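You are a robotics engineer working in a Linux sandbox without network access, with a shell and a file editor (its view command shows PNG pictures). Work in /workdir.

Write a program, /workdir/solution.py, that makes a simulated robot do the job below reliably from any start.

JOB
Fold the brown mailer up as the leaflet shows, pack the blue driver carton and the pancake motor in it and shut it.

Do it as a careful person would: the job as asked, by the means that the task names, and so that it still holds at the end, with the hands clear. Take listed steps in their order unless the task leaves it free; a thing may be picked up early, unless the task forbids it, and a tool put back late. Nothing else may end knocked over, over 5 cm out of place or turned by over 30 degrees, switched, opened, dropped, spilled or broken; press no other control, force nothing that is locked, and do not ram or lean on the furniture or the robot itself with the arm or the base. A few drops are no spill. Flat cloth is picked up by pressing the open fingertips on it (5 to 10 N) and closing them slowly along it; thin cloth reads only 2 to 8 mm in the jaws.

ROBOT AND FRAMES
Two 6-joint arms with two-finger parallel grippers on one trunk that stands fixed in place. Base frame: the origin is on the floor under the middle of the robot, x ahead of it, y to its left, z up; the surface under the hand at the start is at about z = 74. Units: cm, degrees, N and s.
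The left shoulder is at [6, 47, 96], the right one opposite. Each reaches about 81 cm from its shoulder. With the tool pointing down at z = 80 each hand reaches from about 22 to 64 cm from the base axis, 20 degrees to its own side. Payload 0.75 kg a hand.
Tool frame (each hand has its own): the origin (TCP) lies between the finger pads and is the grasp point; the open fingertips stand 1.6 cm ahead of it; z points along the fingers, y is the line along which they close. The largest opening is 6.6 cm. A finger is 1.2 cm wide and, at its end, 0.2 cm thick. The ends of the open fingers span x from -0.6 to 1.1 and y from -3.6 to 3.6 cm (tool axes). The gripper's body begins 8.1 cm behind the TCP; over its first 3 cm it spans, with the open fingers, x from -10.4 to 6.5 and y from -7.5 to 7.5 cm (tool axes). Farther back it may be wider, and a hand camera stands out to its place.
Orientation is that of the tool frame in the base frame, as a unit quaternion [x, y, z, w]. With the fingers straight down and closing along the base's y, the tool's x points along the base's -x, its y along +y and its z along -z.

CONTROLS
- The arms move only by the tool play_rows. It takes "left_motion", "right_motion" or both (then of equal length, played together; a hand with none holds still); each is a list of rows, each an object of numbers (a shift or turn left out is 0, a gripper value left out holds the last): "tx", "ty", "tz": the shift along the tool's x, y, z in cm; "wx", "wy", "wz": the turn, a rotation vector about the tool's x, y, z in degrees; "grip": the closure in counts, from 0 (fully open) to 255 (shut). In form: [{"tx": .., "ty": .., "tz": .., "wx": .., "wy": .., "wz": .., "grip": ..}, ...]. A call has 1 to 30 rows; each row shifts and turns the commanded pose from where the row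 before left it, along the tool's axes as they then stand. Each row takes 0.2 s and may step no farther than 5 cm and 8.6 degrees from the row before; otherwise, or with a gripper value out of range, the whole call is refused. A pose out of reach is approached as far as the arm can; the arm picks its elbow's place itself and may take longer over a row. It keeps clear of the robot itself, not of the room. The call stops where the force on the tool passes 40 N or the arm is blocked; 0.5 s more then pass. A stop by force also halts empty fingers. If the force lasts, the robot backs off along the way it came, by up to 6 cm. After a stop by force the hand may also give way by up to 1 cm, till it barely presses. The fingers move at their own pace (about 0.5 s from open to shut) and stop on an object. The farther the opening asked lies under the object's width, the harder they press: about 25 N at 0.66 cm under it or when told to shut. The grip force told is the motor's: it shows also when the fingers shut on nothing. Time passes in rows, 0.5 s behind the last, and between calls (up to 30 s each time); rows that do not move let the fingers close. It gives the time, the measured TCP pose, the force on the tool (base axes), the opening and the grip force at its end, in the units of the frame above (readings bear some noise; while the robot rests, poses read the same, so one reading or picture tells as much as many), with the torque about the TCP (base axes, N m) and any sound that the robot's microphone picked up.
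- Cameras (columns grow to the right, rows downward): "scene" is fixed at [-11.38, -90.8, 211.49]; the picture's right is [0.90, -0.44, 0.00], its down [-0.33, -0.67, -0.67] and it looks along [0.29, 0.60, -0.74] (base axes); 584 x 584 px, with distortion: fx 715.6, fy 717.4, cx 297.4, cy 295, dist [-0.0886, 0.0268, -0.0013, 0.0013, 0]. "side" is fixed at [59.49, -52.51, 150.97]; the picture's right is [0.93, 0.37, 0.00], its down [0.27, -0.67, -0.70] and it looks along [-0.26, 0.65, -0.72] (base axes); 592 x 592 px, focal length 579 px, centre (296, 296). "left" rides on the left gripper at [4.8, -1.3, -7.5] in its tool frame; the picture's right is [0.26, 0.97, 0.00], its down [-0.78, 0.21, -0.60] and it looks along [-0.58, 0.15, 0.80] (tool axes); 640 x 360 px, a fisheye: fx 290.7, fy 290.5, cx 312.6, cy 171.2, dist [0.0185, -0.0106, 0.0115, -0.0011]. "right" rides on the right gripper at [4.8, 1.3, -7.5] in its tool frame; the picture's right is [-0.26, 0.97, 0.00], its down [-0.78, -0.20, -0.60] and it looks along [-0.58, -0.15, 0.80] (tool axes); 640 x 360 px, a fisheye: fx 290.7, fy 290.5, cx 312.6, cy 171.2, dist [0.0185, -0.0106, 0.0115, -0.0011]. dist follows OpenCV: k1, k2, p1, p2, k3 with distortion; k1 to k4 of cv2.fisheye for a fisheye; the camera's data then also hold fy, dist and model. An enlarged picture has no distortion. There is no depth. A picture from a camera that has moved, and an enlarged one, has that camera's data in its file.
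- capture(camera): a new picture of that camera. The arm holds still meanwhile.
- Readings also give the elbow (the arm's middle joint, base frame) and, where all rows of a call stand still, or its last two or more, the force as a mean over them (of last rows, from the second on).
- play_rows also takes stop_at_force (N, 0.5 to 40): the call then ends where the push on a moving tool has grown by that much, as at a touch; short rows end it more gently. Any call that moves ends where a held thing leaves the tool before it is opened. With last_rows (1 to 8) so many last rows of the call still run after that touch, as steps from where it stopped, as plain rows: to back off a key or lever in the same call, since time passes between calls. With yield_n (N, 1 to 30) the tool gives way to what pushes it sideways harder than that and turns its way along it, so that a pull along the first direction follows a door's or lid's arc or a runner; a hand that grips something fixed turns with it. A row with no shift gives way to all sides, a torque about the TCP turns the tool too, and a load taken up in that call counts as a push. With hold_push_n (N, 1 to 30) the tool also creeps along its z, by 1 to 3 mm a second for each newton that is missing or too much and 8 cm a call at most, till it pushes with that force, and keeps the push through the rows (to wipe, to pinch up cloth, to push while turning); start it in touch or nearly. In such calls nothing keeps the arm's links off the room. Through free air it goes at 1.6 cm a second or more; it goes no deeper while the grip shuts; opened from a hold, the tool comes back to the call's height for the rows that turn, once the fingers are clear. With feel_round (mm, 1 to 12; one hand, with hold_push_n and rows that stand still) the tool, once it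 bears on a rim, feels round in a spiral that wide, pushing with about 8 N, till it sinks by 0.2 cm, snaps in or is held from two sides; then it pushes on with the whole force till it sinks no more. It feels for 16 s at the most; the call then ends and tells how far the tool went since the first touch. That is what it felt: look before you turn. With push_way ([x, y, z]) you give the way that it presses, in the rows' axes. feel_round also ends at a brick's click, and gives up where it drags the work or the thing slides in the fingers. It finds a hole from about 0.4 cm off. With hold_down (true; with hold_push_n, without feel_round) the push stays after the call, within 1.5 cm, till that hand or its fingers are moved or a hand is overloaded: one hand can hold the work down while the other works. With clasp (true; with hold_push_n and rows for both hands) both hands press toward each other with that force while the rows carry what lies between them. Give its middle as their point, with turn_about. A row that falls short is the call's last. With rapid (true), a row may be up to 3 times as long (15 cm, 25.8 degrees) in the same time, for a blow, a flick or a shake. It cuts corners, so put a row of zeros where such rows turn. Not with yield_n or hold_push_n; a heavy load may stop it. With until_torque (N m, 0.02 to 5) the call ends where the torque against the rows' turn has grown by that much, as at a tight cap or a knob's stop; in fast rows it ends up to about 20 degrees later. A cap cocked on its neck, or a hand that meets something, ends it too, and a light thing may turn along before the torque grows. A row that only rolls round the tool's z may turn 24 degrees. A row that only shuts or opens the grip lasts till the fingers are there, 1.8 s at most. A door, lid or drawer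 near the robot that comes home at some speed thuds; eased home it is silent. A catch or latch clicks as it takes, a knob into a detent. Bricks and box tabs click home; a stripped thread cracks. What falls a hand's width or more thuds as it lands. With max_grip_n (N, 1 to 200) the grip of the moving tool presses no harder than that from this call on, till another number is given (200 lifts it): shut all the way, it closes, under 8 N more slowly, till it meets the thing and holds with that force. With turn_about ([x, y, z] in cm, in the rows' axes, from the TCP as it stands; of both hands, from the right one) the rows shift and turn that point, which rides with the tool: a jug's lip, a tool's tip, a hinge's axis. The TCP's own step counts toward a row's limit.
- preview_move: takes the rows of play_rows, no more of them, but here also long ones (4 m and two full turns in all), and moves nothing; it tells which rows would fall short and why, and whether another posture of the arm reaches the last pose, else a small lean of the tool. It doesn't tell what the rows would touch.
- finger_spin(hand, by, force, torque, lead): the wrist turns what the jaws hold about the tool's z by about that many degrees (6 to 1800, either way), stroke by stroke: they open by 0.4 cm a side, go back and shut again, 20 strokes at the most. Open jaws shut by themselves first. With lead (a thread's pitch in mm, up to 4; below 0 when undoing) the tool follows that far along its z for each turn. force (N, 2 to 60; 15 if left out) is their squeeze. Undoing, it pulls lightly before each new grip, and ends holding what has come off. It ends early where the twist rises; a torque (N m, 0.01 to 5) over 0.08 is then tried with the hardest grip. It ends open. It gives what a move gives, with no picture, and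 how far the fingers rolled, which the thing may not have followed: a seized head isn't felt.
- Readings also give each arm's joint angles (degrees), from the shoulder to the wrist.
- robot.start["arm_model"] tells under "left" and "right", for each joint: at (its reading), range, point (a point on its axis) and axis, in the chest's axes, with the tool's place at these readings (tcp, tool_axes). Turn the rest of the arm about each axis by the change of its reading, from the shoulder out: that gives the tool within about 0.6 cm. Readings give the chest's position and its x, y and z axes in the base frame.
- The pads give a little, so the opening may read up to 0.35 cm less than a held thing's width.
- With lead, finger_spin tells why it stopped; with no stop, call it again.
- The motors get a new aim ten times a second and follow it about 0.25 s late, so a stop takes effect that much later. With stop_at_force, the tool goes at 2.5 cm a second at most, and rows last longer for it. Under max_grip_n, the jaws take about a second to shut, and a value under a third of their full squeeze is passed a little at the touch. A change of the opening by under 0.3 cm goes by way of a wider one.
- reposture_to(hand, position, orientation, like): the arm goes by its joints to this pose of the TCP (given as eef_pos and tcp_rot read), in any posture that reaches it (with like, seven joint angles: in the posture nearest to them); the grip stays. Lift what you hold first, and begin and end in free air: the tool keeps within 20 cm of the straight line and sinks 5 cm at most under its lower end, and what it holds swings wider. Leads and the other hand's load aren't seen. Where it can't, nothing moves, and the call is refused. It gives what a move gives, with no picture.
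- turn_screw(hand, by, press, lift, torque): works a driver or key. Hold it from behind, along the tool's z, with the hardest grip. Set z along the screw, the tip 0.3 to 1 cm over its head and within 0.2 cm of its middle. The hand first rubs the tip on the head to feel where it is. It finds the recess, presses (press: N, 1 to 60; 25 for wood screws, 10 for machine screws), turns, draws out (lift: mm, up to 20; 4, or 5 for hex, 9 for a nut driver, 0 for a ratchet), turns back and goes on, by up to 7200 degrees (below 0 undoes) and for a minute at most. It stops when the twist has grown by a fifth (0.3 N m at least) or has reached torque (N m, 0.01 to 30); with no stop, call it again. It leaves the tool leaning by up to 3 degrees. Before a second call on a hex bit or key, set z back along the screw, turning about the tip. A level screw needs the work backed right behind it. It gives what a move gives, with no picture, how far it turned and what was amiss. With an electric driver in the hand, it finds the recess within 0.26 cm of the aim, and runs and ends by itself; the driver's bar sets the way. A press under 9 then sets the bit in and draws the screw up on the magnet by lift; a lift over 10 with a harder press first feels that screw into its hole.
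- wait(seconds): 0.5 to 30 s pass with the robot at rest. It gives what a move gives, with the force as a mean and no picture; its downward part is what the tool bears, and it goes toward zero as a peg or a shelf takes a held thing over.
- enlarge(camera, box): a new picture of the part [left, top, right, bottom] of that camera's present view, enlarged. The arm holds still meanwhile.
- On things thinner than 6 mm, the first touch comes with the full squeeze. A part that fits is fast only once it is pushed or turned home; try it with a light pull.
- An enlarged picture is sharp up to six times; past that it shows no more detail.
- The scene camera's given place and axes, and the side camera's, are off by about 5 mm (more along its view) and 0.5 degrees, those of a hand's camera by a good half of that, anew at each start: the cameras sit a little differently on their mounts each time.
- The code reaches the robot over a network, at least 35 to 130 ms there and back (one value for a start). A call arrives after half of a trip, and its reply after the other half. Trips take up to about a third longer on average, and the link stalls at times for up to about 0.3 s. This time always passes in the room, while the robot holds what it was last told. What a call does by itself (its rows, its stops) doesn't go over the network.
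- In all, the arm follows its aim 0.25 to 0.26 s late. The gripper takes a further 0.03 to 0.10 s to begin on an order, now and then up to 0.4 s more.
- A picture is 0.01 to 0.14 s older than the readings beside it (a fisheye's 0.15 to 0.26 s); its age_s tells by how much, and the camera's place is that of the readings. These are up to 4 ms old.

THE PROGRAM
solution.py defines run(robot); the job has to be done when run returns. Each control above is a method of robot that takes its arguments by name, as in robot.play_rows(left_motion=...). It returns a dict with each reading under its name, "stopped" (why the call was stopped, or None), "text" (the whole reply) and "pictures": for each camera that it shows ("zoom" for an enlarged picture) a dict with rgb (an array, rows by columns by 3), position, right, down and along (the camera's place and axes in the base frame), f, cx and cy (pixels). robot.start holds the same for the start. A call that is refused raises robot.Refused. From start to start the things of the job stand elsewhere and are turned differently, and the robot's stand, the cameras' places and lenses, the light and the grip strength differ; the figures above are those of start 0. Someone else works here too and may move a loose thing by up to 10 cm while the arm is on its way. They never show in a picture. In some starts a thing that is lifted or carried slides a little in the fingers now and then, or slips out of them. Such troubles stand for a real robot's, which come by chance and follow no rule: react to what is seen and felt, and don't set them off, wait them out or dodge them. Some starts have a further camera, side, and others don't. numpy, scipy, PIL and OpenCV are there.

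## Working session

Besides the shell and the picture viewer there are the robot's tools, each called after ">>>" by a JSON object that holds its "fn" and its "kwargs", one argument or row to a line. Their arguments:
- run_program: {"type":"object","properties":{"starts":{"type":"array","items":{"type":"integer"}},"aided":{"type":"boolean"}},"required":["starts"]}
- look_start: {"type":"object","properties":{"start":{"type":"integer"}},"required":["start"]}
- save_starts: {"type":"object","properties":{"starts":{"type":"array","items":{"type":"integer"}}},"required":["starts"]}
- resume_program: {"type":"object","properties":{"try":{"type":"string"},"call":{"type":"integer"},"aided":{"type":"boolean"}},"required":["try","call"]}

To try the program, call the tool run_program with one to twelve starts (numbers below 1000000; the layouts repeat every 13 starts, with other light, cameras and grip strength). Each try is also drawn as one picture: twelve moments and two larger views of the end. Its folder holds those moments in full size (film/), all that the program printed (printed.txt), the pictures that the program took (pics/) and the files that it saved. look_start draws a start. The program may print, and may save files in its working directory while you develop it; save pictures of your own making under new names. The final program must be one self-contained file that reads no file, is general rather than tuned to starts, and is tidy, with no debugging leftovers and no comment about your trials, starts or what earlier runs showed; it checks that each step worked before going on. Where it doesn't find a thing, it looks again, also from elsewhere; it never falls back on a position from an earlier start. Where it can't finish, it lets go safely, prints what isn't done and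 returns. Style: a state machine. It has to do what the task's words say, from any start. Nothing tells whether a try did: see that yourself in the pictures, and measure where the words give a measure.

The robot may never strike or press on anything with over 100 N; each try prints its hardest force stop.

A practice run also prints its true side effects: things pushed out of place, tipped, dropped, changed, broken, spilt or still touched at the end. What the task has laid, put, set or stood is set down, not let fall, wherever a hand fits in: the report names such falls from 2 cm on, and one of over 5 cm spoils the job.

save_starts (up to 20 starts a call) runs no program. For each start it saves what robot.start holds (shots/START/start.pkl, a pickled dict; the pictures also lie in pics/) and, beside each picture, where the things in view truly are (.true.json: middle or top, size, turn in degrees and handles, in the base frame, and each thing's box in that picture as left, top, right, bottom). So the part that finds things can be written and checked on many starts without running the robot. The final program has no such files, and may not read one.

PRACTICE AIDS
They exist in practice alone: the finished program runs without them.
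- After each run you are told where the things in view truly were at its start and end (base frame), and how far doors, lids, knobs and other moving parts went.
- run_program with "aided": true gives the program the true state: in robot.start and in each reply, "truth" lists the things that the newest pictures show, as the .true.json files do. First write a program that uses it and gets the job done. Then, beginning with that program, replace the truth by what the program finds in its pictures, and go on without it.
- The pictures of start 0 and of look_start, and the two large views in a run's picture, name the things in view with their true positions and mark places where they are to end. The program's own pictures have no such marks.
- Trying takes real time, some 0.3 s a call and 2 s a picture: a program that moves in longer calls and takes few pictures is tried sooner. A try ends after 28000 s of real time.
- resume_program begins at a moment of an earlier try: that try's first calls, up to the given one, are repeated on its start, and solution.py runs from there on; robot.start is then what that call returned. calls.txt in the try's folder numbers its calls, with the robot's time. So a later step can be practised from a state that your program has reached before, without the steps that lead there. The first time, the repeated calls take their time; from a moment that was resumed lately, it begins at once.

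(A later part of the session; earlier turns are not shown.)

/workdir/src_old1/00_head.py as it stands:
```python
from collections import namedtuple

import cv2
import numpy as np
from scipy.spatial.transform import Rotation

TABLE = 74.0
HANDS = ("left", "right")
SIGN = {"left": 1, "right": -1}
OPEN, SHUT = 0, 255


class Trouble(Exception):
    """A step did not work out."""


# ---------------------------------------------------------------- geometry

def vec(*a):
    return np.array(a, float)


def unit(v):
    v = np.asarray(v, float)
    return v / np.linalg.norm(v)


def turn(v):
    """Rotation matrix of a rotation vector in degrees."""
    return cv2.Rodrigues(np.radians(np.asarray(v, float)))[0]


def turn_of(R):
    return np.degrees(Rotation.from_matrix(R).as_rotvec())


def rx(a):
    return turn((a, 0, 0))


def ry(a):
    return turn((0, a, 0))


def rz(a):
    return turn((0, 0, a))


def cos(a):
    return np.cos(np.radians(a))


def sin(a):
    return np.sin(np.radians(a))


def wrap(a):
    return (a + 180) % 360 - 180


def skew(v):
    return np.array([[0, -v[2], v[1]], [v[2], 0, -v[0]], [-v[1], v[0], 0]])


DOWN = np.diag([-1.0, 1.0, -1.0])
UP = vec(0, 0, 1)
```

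View /workdir/pics/a.png

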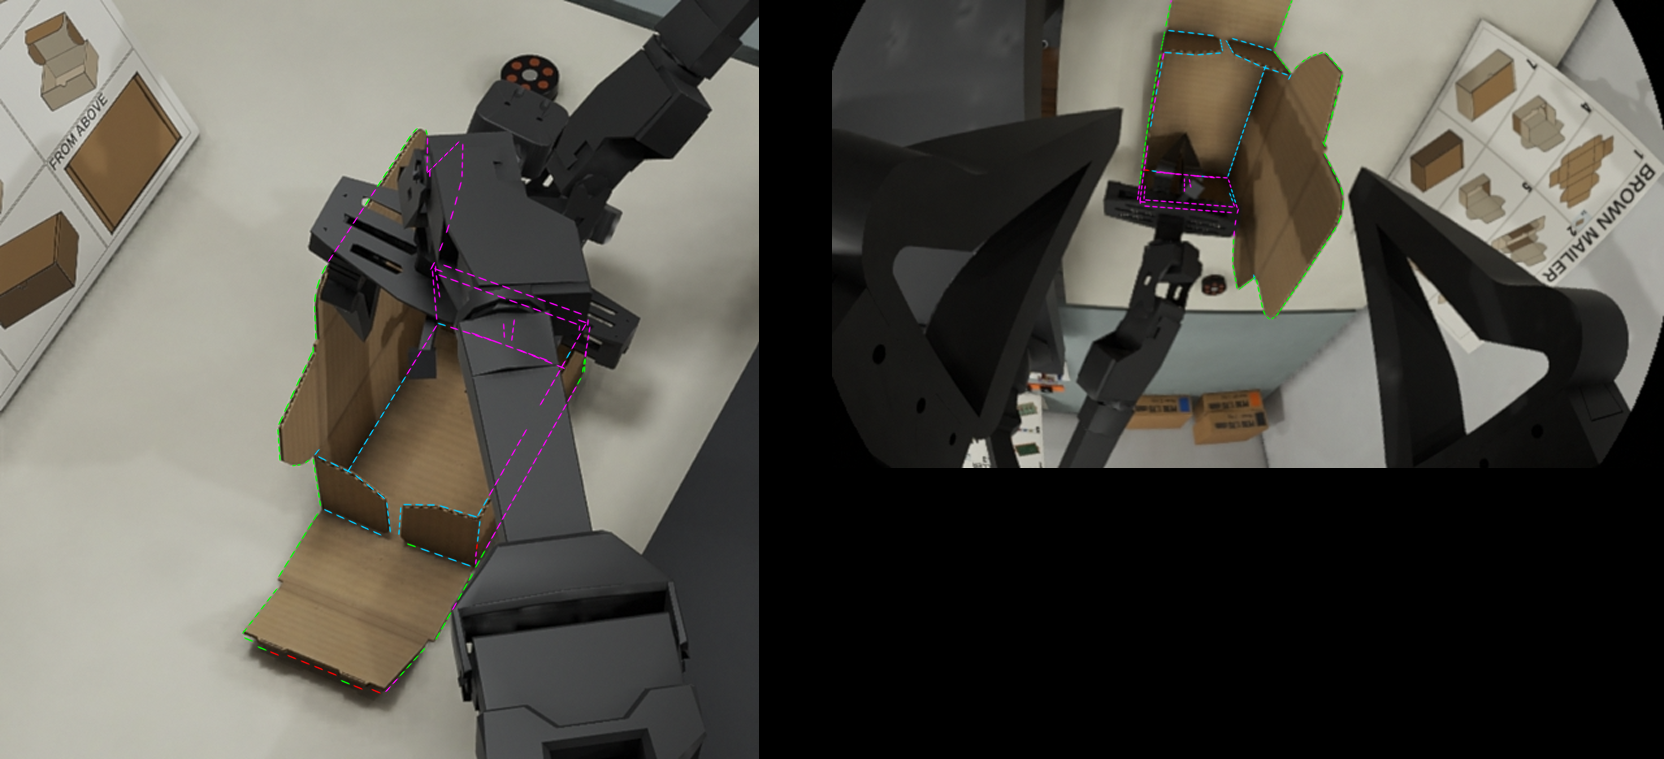

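```bash
cd /workdir && wc -l src/*.py && cat src/00_head.py src/10_arm.py
```

```text
   71 src/00_head.py
  253 src/10_arm.py
   72 src/20_mailer.py
  343 src/30_sight.py
  207 src/35_eyes.py
  505 src/40_job.py
  280 src/45_plan.py
 1731 total
import re
from collections import Counter, namedtuple

import cv2
import numpy as np
from scipy.spatial.transform import Rotation

TABLE = 74.0
HANDS = ("left", "right")
SIGN = {"left": 1, "right": -1}
OPEN, SHUT = 0, 255


class Trouble(Exception):
    """A step did not work out."""


class GiveUp(Exception):
    """A step has been tried too often."""


# ---------------------------------------------------------------- geometry

def vec(*a):
    return np.array(a, float)


def unit(v):
    v = np.asarray(v, float)
    return v / np.linalg.norm(v)


def turn(v):
    """Rotation matrix of a rotation vector in degrees."""
    return cv2.Rodrigues(np.radians(np.asarray(v, float)))[0]


def turn_of(R):
    return np.degrees(Rotation.from_matrix(R).as_rotvec())


def rx(a):
    return turn((a, 0, 0))


def ry(a):
    return turn((0, a, 0))


def rz(a):
    return turn((0, 0, a))


def cos(a):
    return np.cos(np.radians(a))


def sin(a):
    return np.sin(np.radians(a))


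def wrap(a):
    return (a + 180) % 360 - 180


def skew(v):
    return np.array([[0, -v[2], v[1]], [v[2], 0, -v[0]], [-v[1], v[0], 0]])


DOWN = np.diag([-1.0, 1.0, -1.0])
UP = vec(0, 0, 1)


# ---------------------------------------------------------------- the arms

UPPER_ARM, FOREARM, HAND, KINK = 30.594, 30.0, 20.0, 11.31
FINGER_END = 1.6
SOFTNESS = vec(0.7, 0.2, 0.22, 1.2, 0.5, 3.0)  # degrees for each N m
LIMITS = np.array([[-175, -104, 2, -175, -105, -175], [175, 70, 178, 175, 126, 175]], float)


def shoulder(hand):
    return vec(6, 47 * SIGN[hand], 96)


def links(hand, q):
    """TCP pose, joint axes and points on these axes for joint angles q."""
    m = -SIGN[hand]
    waist = rz(m * q[0])
    fore = waist @ ry(q[1] + q[2])
    rolled = fore @ rz(m * q[3])
    R = rolled @ ry(q[4]) @ rz(m * q[5])
    top = shoulder(hand)
    elbow = top + UPPER_ARM * waist @ vec(sin(q[1] + KINK), 0, cos(q[1] + KINK))
    wrist = elbow + FOREARM * fore[:, 2]
    axes = np.array([m * UP, waist[:, 1], waist[:, 1], m * fore[:, 2], rolled[:, 1], m * R[:, 2]])
    return wrist + HAND * R[:, 2], R, axes, np.array([top, top, elbow, wrist, wrist, wrist])


def forward(hand, q):
    return links(hand, q)[:2]


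def inverse(hand, p, R, near=None):
    m = -SIGN[hand]
    w = p - HAND * R[:, 2] - shoulder(hand)
    heading = np.degrees(np.arctan2(w[1], w[0]))
    bend = np.arccos(np.clip((w @ w - UPPER_ARM ** 2 - FOREARM ** 2) / (2 * UPPER_ARM * FOREARM), -1, 1))
    lean = np.arctan2(np.hypot(w[0], w[1]), w[2]) - np.arctan2(FOREARM * np.sin(bend), UPPER_ARM + FOREARM * np.cos(bend))
    lean, bend = np.degrees(lean) - KINK, np.degrees(bend) + KINK
    M = (rz(heading) @ ry(lean + bend)).T @ R
    a, b, c = np.degrees([np.arctan2(M[1, 2], M[0, 2]), np.arccos(np.clip(M[2, 2], -1, 1)), np.arctan2(M[2, 1], -M[2, 0])])
    if near is None:
        return vec(m * heading, lean, bend, m * a, b, m * c)
    both = [vec(m * heading, lean, bend, m * (a + k), s * b, m * (c + k)) for k, s in ((0, 1), (180, -1))]
    for q in both:
        q[[3, 5]] = near[[3, 5]] + wrap(q[[3, 5]] - near[[3, 5]])
    return min(both, key=lambda q: np.abs(q - near).sum())


def jacobian(hand, q):
    """TCP shift (cm) and turn (degrees) per degree of each joint."""
    p, _, axes, points = links(hand, q)
    return np.vstack([np.radians(np.cross(axes, p - points)).T, axes.T])


def weight(hand, q):
    """Rough torque of gravity on each joint, in N m."""
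    _, R, axes, pts = links(hand, q)
    masses = ((0.8, 0.25 * pts[0] + 0.75 * pts[2], 2), (0.9, (pts[2] + pts[3]) / 2, 3), (1.0, pts[3] + 8 * R[:, 2], 5))
    torque = np.zeros(6)
    for kg, at, n in masses:
        torque[:n] -= 0.0981 * kg * np.cross(axes[:n], at - pts[:n])[:, 2]
    return torque


def true_pose(hand, q, cal):
    """Where the tool really is for joint readings q. cal: joint offsets, camera mount, flex, base."""
    p, R = forward(hand, q + joint_error(hand, q, cal))
    Q = turn(cal[18:21])
    return shoulder(hand) + Q @ (p - shoulder(hand)) + cal[15:18], Q @ R


def joint_error(hand, q, cal):
    return cal[:6] + weight(hand, q) * vec(0, cal[12], cal[13], cal[14], cal[14], 0)


Way = namedtuple("Way", "p R grip push", defaults=(None, np.zeros(3)))


class Arm:
    """One arm: its calibration, and a learnt model of how its soft joints trail their command."""

    def __init__(self, hand, reading):
        self.hand = hand
        self.cal = np.zeros(21)
        self.read(reading)
        self.lag = vec(0.1, 0.17, 0.23, 0.21, 0.27, 0.1, 0.08, 0.055, 0.14, 0.065, 0.45)
        self.cov = np.diag(np.r_[np.zeros(6), np.full(6, 0.06), 0.015, 0.02, 0.02, 0.03, 0.2] ** 2)
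        self.restart(0.5)

    def read(self, reading):
        self.tcp = vec(*reading[self.hand + "_eef_pos"]), Rotation.from_quat(reading[self.hand + "_tcp_rot"]).as_matrix()
        self.q = inverse(self.hand, *self.tcp, vec(*reading[self.hand + "_joint angles"])[[0, 1, 3, 4, 5, 6]])
        self.gap = reading[self.hand + "_finger_gap"]
        self.force = vec(*reading[self.hand + "_wrist_force"])

    @property
    def pose(self):
        return true_pose(self.hand, self.q, self.cal)

    @property
    def goal(self):
        return Way(*true_pose(self.hand, self.q_goal, self.cal), None, self.push)

    def restart(self, doubt):
        """Guess the commanded pose of the arm at rest, to within doubt."""
        self.way, self.run = np.zeros(6), np.zeros(6)
        self.command, self.q_goal, self.push = forward(self.hand, self.q - self.trail(self.q) @ self.lag), self.q, np.zeros(3)
        self.cov[:6] = 0
        self.cov[:, :6] = 0
        self.cov[:6, :6] = np.eye(6) * doubt ** 2

    def joints(self, p, R, near=None):
        """The joint readings at which the tool really has this pose."""
        Q, top = turn(self.cal[18:21]), shoulder(self.hand)
        q = inverse(self.hand, top + Q.T @ (p - self.cal[15:18] - top), Q.T @ R, near)
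        return q - joint_error(self.hand, q, self.cal)

    def trail(self, q):
        """Joint lag as a linear function of self.lag: friction, its growth with load, and sag."""
        g = weight(self.hand, q)
        M = np.zeros((6, 11))
        M[:, :6] = -np.diag(self.way)
        M[1, 6], M[2, 7] = -self.way[1] * abs(g[1]), -self.way[2] * abs(g[2])
        M[1, 8], M[2, 9], M[3, 10], M[4, 10] = g[1:5]
        return M

    def row(self, q, push):
        """The row that brings the joints to q in spite of their lag, pushing with this force at the fingertips."""
        step = q - self.q_goal
        self.way = np.clip(self.way + step / 0.08, -1, 1)
        self.run = np.where(step * self.run < 0, 0, self.run) + step
        self.q_goal, self.push = q, push
        p, R, axes, points = links(self.hand, q)
        wind_up = SOFTNESS * (np.cross(axes, p + FINGER_END * R[:, 2] - points) @ push) / 100
        (p0, R0), (p1, R1) = self.command, forward(self.hand, q - self.trail(q) @ self.lag + wind_up)
        shift, spin = R0.T @ (p1 - p0), turn_of(R0.T @ R1)
        shift, spin = shift / max(1, np.linalg.norm(shift) / 4.95), spin / max(1, np.linalg.norm(spin) / 8.5)
        self.command = p0 + R0 @ shift, R0 @ turn(spin)
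        carry = np.eye(17)
        carry[:3, 3:6] = -np.radians(skew(R0 @ shift))
        self.cov = carry @ self.cov @ carry.T
        return dict(zip(("tx", "ty", "tz", "wx", "wy", "wz"), map(float, np.r_[shift, spin])))

    def learn(self, far_out):
        """Kalman update of the commanded pose and the lag from a reading taken in the air.

        Near the work, a reading that is far off is put down to a touch and left aside.
        """
        q = inverse(self.hand, *self.command, self.q)
        M, J = self.trail(q), jacobian(self.hand, self.q)
        p, R = forward(self.hand, q + M @ self.lag)
        miss = np.r_[self.tcp[0] - p, turn_of(self.tcp[1] @ R.T)]
        if np.linalg.norm(miss[:3]) > 0.8:
            if not far_out and np.trace(self.cov[:3, :3]) < 0.3:
                return
            self.cov[:6, :6] += np.eye(6) * (miss @ miss)
        H = np.hstack([np.eye(6), J @ M])
        spread = np.where(np.abs(self.run) > 0.3, 0.14, 0.4)
        noise = J @ np.diag(spread ** 2) @ J.T + np.diag(vec(0.02, 0.02, 0.02, 0.08, 0.08, 0.08) ** 2)
        self.cov[:6, :6] += np.eye(6) * 0.02 ** 2
        K = self.cov @ H.T @ np.linalg.inv(H @ self.cov @ H.T + noise)
        x = K @ miss
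        self.cov = (np.eye(17) - K @ H) @ self.cov
        self.command = self.command[0] + x[:3], turn(x[3:6]) @ self.command[1]
        self.lag = self.lag + x[6:]

    def leg(self, q, push, end, swing):
        """The joints along the way from q to end, as a function of the share gone, and that way's size."""
        p, R = true_pose(self.hand, q, self.cal)
        shift, spin = end.p - p, turn_of(R.T @ end.R)
        if swing:
            step = self.joints(end.p, end.R) - q

            def along(s, near=None):
                now = q + s * step
                for _ in range(4):
                    now[:3] += np.linalg.solve(jacobian(self.hand, now)[:3, :3], p + s * shift - true_pose(self.hand, now, self.cal)[0])
                return now, push + s * (end.push - push)

            turns = [forward(self.hand, along(s)[0])[1] for s in np.linspace(0, 1, 6)]
            rate = 5 * max(np.linalg.norm(turn_of(a.T @ b)) for a, b in zip(turns, turns[1:]))
            return along, (np.linalg.norm(shift), max(rate, np.abs(step).max() / 1.5))
        size = max(np.linalg.norm(shift), np.linalg.norm(end.push - push) / 10), np.linalg.norm(spin)
        return lambda s, near: (self.joints(p + s * shift, R @ turn(s * spin), near), push + s * (end.push - push)), size


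class Rig:
    """Both arms, moved through waypoints given as true poses."""

    def __init__(self, robot):
        self.robot = robot
        self.arms = {hand: Arm(hand, robot.start) for hand in HANDS}
        self.heard = ""

    def call(self, name, **arguments):
        reply = getattr(self.robot, name)(**arguments)
        if "left_eef_pos" in reply:
            for arm in self.arms.values():
                arm.read(reply)
        self.heard += " ".join(line for line in reply["text"].split("\n") if "click" in line)
        return reply

    def move(self, paths, speed=3.0, free=False, swing=False, rest=0, carrying=False, **options):
        """Play waypoint lists, in step for both hands.

        speed is in cm a row. free: it ends in the air, so the lag can be learnt. swing: the wrist turns by its joints.
        """
        paths = {hand: path if isinstance(path, list) else [path] for hand, path in paths.items()}
        tracks = {hand: [(self.arms[hand].q_goal, self.arms[hand].push, None)] for hand in paths}
        count = max(map(len, paths.values()))
        for i in range(count):
            ends = {hand: path[min(i, len(path) - 1)] for hand, path in paths.items()}
            legs = {hand: self.arms[hand].leg(*tracks[hand][-1][:2], end, swing) for hand, end in ends.items()}
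            length = max(max(cm / speed, degrees / min(7, 2 + 3 * speed)) for _, (cm, degrees) in legs.values())
            shares = list(np.linspace(0, 1, max(1, int(np.ceil(length))) + 1)[1:])
            if free and i == count - 1 and speed > 1 and length > 0.5:
                shares[-1:] = [1 - k / len(shares) for k in (0.35, 0.12, 0)]
            for hand, (along, _) in legs.items():
                for s in shares:
                    tracks[hand].append(along(s, tracks[hand][-1][0]) + (ends[hand].grip,))
        self.play({hand: track[1:] + track[-1:] * rest for hand, track in tracks.items()}, carrying, options)
        for hand in paths:
            if "hold_push_n" in options:
                self.arms[hand].cov[:3, :3] += np.eye(3)
        for attempt in range(3 * free):
            for hand in paths:
                self.arms[hand].learn(swing)
            astray = [hand for hand in paths if np.linalg.norm(self.arms[hand].pose[0] - self.arms[hand].goal.p) > 0.5]
            if not astray or attempt == 2:
                break
            print("astray", astray, [self.arms[hand].pose[0] - self.arms[hand].goal.p for hand in astray])  #D
            self.play({hand: tracks[hand][-1:] * 2 for hand in astray}, carrying, options)

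    def play(self, tracks, carrying, options):
        """Send the steps of a move. Card that slides in the fingers stops a call too; then the rest is sent again."""
        done, total = 0, len(next(iter(tracks.values())))
        while done < total:
            motion = {hand + "_motion": [dict(self.arms[hand].row(q, push), **({} if grip is None else {"grip": int(grip)}))
                                         for q, push, grip in track[done:done + 30]] for hand, track in tracks.items()}
            reply = self.call("play_rows", **motion, **options)
            if reply["stopped"]:
                for arm in self.arms.values():
                    arm.restart(1.0)
                row = re.search(r"row (\d+)", reply["stopped"])
                if carrying or not row or "left the tool" not in reply["stopped"]:
                    raise Trouble(reply["stopped"].split(";")[0])
                done += int(row[1])
            else:
                done += 30
            for hand in tracks:
                if f"{hand} hand out of reach" in reply["text"]:
                    self.arms[hand].cov[:6, :6] += np.eye(6)
```

```bash
cd /workdir && cat src/20_mailer.py src/35_eyes.py
```

```text
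# ---------------------------------------------------------------- the mailer
# Its own axes: u runs from the front wall to the lid, v to the left, z up from the table.

CARD = 0.3
Panel = namedtuple("Panel", "parent pivot axis outline")


def cut_blank():
    panels = {}

    def add(name, parent, pivot, axis, outline):
        panels[name] = Panel(parent, vec(*pivot, 0), vec(*axis, 0), np.array(outline, float))

    def both_halves(half):
        return half + [(u, -v) for u, v in half[::-1] if v]

    add("floor", None, (5.9, 0), (0, 1), both_halves([(-5.9, 9.83), (5.9, 9.83)]))
    add("front", "floor", (-5.9, 0), (0, 1), both_halves([(-5.9, 9.48), (-12.19, 9.48), (-12.19, 1.05), (-11.45, 0.74), (-11.14, 0)]))
    add("back", "floor", (5.9, 0), (0, -1), both_halves([(5.9, 9.48), (12.23, 9.48)]))
    add("lid", "back", (12.23, 0), (0, -1), both_halves([(12.23, 8.72), (23.65, 8.72)]))
    add("tuck", "lid", (23.65, 0), (0, -1), both_halves([(23.65, 8.27), (27.4, 8.27), (28.4, 8.0), (29.1, 7.3), (29.38, 6.3)]))
    ear = [(6.23, 9.48), (12.03, 9.48), (11.82, 12.55), (10.4, 15.08), (6.65, 15.08), (6.23, 14.62)]
    inner = [(5.68, 16.82), (5.35, 23.0), (4.28, 23.0), (4.1, 23.33), (2.2, 23.33), (2.03, 23.0)]
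    wing = [(12.48, 8.72), (23.07, 8.72), (21.15, 14.15), (17.35, 14.15), (15.4, 12.9), (13.8, 11.5), (12.8, 10.05)]
    for side, m in SIGN.items():
        for name, parent, v, outline in (
                ("front ear", "front", 9.48, [(-u, v) for u, v in ear]),
                ("back ear", "back", 9.48, ear),
                ("outer", "floor", 9.83, [(-6.05, 9.83), (6.05, 9.83), (6.05, 16.14), (-6.05, 16.14)]),
                ("top", side + " outer", 16.14, [(-5.68, 16.14), (5.68, 16.14), (5.68, 16.82), (-5.68, 16.82)]),
                ("inner", side + " top", 16.82, inner + [(-u, v) for u, v in inner[::-1]]),
                ("wing", "lid", 8.72, wing)):
            add(side + " " + name, parent, (0, m * v), (m, 0), [(u, m * w) for u, w in outline])
    return panels


PANELS = cut_blank()
HINGES = list(PANELS)


class Mailer:
    """The mailer's place on the table and the angles of its creases (0 is flat). The floor's angle is how far it has rocked back."""

    def __init__(self, x, y, yaw, angles=None):
        self.place = vec(x, y, yaw)
        self.angles = {**dict.fromkeys(HINGES, 0.0), **(angles or {})}

    def copy(self, **angles):
        return Mailer(*self.place, {**self.angles, **angles})

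    @property
    def axes(self):
        return rz(self.place[2])

    def point(self, u, v, z):
        return vec(*self.place[:2], TABLE) + self.axes @ vec(u, v, z)

    def frames(self):
        """For each panel the turn and shift that take it from the flat blank to where it is."""
        frames = {}
        for name, panel in PANELS.items():
            R, t = frames[panel.parent] if panel.parent else (self.axes, self.point(0, 0, CARD / 2))
            Q = turn(panel.axis * self.angles[name])
            frames[name] = R @ Q, t + R @ (panel.pivot - Q @ panel.pivot)
        return frames

    def spot(self, name, u, v, z=0, **angles):
        """Where, in the mailer's axes, the point u, v, z of a flat panel has got to, or would with other angles."""
        R, t = Mailer(0, 0, 0, {**self.angles, **{key.replace("_", " "): a for key, a in angles.items()}}).frames()[name]
        return R @ vec(u, v, z) + t - TABLE * UP


# ---------------------------------------------------------------- hands and eyes
# Poses are written for the left hand in the mailer's axes and mirrored for the right one.

WIDE = 6.6
TIP = vec(0.4, 0, FINGER_END)
EYE, SIGHT = vec(4.8, -1.3, -7.5), unit((-0.36, 0.09, 0.93))
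WORK_PLACE = vec(34.8, 8, 24)
SQUARE_PLACE = vec(36, 0, 0)
LID_PLACE = vec(33.5, 2.5, 0)
WALLS = ("front", "back")
SIDE = {"outer": (0, 100), "top": (0, 100), "inner": (0, 135)}


def tilt(out=0, back=0, spin=0):
    """Fingers down, the hand spun about them and then leaning to its own side and toward the robot."""
    return turn((-out, -back, 0)) @ rz(spin) @ DOWN


def pad(gap):
    """The end of one finger's pad; the sign of gap picks the finger."""
    return TIP + vec(0, gap / 2, 0)


def closure(gap):
    return 255 * (1 - gap / WIDE)


def other(hand):
    return HANDS[hand == "left"]


Sighting = namedtuple("Sighting", "hand q mount view")


def camera_pose(sighting, cal):
    """Where a hand's camera really was."""
    p, R = true_pose(sighting.hand, sighting.q, cal)
    return p + R @ (sighting.mount[0] + cal[6:9]), R @ turn(cal[9:12]) @ sighting.mount[1]


def fit_arms(sightings, blank, cal):
    """Both arms' calibrations and the blank's place from pictures of the flat blank, and how far each picture disagrees."""
    doubt = np.r_[np.tile(np.repeat((3, 3, 0.3, 0.3, 0.1, 0.3, 0.4), 3), 2), 3, 3, 3]
    play = np.diag(np.repeat((0.025, 0.05), 3) ** 2)
    whiten = [np.linalg.cholesky(np.linalg.inv(2 * aim(s.view, blank) + play)).T for s in sightings]
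    centre, x = blank.point(0, 0, 0), np.r_[cal["left"], cal["right"], 0, 0, 0]

    def miss(s, x):
        (eye, axes), Q = camera_pose(s, x[:21]), rz(x[23])
        return np.r_[eye - centre - vec(*x[21:23], 0) - Q @ (s.view.eye - centre), turn_of(axes @ (Q @ s.view.axes).T)]

    for softness in (60, 30, 15, 8, 5, 4):
        information, pull, misses = np.diag(doubt ** -2.0), -x / doubt ** 2, []
        for s, W in zip(sightings, whiten):
            own = np.r_[21 * HANDS.index(s.hand) + np.arange(21), 42:45]
            now = W @ miss(s, x[own])
            slopes = np.array([W @ miss(s, x[own] + step) - now for step in 0.01 * np.eye(24)]).T / 0.01
            weight = 1 / (1 + now @ now / softness ** 2)
            information[np.ix_(own, own)] += weight * slopes.T @ slopes
            pull[own] -= weight * slopes.T @ now
            misses.append(np.linalg.norm(now))
        x = x + np.linalg.solve(information, pull)
    return dict(left=x[:21], right=x[21:42]), Mailer(*blank.place + x[42:]), np.array(misses)


class Eyes(Rig):
    """The robot with what it knows of the mailer."""

    def __init__(self, robot):
        super().__init__(robot)
        self.box = Mailer(35, 8, 0)
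        self.scene = None
        self.scene_fix = np.zeros(3), np.eye(3)
        self.holder = None
        self.load = None
        self.loose = {}

    def way(self, hand, point, attitude, tip=TIP, grip=None, push=(0, 0, 0), off=0):
        """The pose that puts the tool's point tip there, or off cm short of it."""
        M = np.diag([1, SIGN[hand], 1])
        R = self.box.axes @ M @ attitude @ M
        return Way(self.box.point(*M @ point) - R @ M @ tip - off * R[:, 2], R, grip, self.box.axes @ M @ push)

    def where(self, hand, tip=TIP):
        """Where the tool's point tip is, in the terms of way."""
        M = np.diag([1, SIGN[hand], 1])
        p, R = self.arms[hand].pose
        return M @ self.box.axes.T @ (p + R @ M @ tip - self.box.point(0, 0, 0))

    def go(self, hand, path, speed=3.0, **options):
        self.move({hand: path}, speed, **options)

    def travel(self, paths, **options):
        """A long move through the air."""
        self.move(paths, 4, free=True, swing=True, **options)

    def sighting(self, hand):
        view, arm = View(self.call("capture", camera=hand)["pictures"][hand]), self.arms[hand]
        p, R = arm.tcp
        sighting = Sighting(hand, arm.q, (R.T @ (view.eye - p), R.T @ view.axes), view)
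        view.eye, view.axes = camera_pose(sighting, arm.cal)
        return sighting

    def overview(self, centre, size):
        """The scene camera's enlarged picture of what lies within size of centre."""
        height, width = self.scene.rgb.shape[:2]
        half = min(size * self.scene.shot["f"] / np.linalg.norm(centre - self.scene.eye), width / 2 - 1, height / 2 - 1)
        x, y = np.clip(self.scene.project(centre), half, (width - 1 - half, height - 1 - half))
        view = View(self.call("enlarge", camera="scene", box=[int(x - half), int(y - half), int(x + half), int(y + half)])["pictures"]["zoom"])
        view.eye, view.axes = view.eye + self.scene_fix[0], self.scene_fix[1] @ view.axes
        return view

    def facing(self, hand, target, distance, attitude):
        """The pose in which the hand's camera has the target in free view."""
        return self.way(hand, target, attitude, EYE + distance * SIGHT, OPEN)

    def learn_arms(self):
        """Find the blank, and learn from pictures of it where the hands and the cameras really are."""
        self.box, self.scene = Mailer(34, 6, 0), View(self.call("capture", camera="scene")["pictures"]["scene"])
        sightings = []
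        for u, v, distance, *lean in ((0, 2, 42, 10, 10, -90), (0, 11, 26, 56, -10, -75), (0, 15, 25, 52, 5, 0), (0, 19, 25, 22, 8, 85),
                                      (10, 14, 27, 10, 26, 20), (5, 13, 27, 25, -20, -30), (8, 9, 24, 25, 15, -60), (4, 4, 36, 10, 8, -90)):
            self.travel({hand: self.facing(hand, vec(u, v, 0), distance, tilt(*lean)) for hand in HANDS}, rest=1)
            sightings += [self.sighting(hand) for hand in HANDS]
        overview = self.overview(self.box.point(6, 2, 0), 36)
        blank = locate([overview] + [s.view for s in sightings[:2] + sightings[-2:]], self.box, 18, 60)
        cal = {hand: arm.cal for hand, arm in self.arms.items()}
        for part in (sightings[:2] + sightings[-4:], sightings):
            cal, blank, misses = fit_arms(part, blank, cal)
            for s in sightings:
                s.view.eye, s.view.axes = camera_pose(s, cal[s.hand])
        print("cal", blank.place, misses, "\n", cal["left"], "\n", cal["right"])  #D
        if max(np.sum(misses[0::2] > 5), np.sum(misses[1::2] > 5)) > 2 or not self.fits([s.view for s in sightings[-2:]], blank):
            raise Trouble("the pictures of the blank don't agree")
        for hand, arm in self.arms.items():
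            arm.cal = cal[hand]
        self.box = blank
        aim(overview, blank, np.repeat((0.6, 0.7), 3))
        self.scene_fix = overview.eye - overview.told[0], overview.axes @ overview.told[1].T

    @staticmethod
    def fits(views, box):
        borne_out, possible, astray = agreement(views, box)[1:].sum(0)
        return borne_out > max(40, 0.58 * possible) and astray < 0.06 * possible

    def lookout(self, hand, shift=0):
        target = vec(2, 4, 8) if self.box.angles["back"] > 50 else vec(5, 5, 0)
        return self.facing(hand, target, 38 + shift / 3, tilt(8 + shift, 12 - shift, -90))

    def look(self):
        """Raise the free hands and see how the mailer stands now; self.loose names the creases that have been worked on."""
        free = [hand for hand in HANDS if hand != self.holder]
        for shift in (0, 14):
            self.travel({hand: self.lookout(hand, shift) for hand in free}, rest=1)
            views = [self.overview(self.box.point(4, 0, 6), 27 + shift)] + [self.sighting(hand).view for hand in free]
            box = self.make_out(views)
            if self.fits(views, box):
                self.box, self.loose = box, {}
                return
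        raise Trouble("the mailer isn't seen clearly")

    def make_out(self, views):
        """Track the mailer; if the pictures don't bear that out, search farther, and free the creases of the panels that are amiss."""
        box = track(views, self.box, self.loose)
        if not self.fits(views, box):
            print("poor fit", agreement(views, box).sum(0))  #D
            box = likeliest(views, [box, track(views, locate(views, self.box, 12, 35), self.loose)], self.box)
        amiss = agreement(views, box) @ (-3, 1, 2) > 8
        amiss[0] = False
        more = {name: limits for name, limits in self.unlocked().items() if amiss[moved_by([name])].any() and name not in self.loose}
        if amiss.any(): print("amiss", [n for n, a in zip(HINGES, amiss) if a], list(more))  #D
        return likeliest(views, [box, track(views, box, {**more, **self.loose})], self.box) if more else box

    def unlocked(self):
        """The creases that can still move by themselves or by a knock, with their limits."""
        angles = self.box.angles
        loose = {"front": (0, 110), "back": (0, 110), "lid": (-10, 95), "tuck": (-20, 115), "left wing": (-20, 130), "right wing": (-20, 130)}
        if angles["back"] < 40:
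            loose["floor"] = (0, 25)
        for side in HANDS:
            loose.update({f"{side} {name}": limits for name, limits in SIDE.items()})
            if angles[side + " outer"] > 80:
                loose.update(front=(70, 95), back=(70, 95))
            else:
                loose.update({f"{side} {wall} ear": (-45, 135) for wall in WALLS})
        return loose

    def downward(self, hand, at, distance):
        """Look at a place on the table from above."""
        R, M = DOWN @ ry(6), np.diag([1, SIGN[hand], 1])
        self.travel({hand: Way(vec(*at[:2], TABLE + 1) - R @ M @ (EYE + distance * SIGHT), R, OPEN)}, rest=1)
        return self.sighting(hand).view

    def search(self, thing):
        """Look over the table till the thing is seen."""
        side = SIGN[thing.hand]
        place = find(self.overview(vec(38, 5 + 28 * side, TABLE), 32), thing)
        for at in ((38, 5 + 31 * side), (48, 5 + 36 * side), (32, 5 + 22 * side), (46, 5 + 10 * side), (32, 5 + 42 * side)):
            if place is None:
                place = find(self.downward(thing.hand, at, 44), thing)
        if place is None:
            place = find(self.overview(vec(38, 5, TABLE), 60), thing)
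        if place is None:
            raise Trouble(f"the {thing.name} isn't to be seen")
        return place
```

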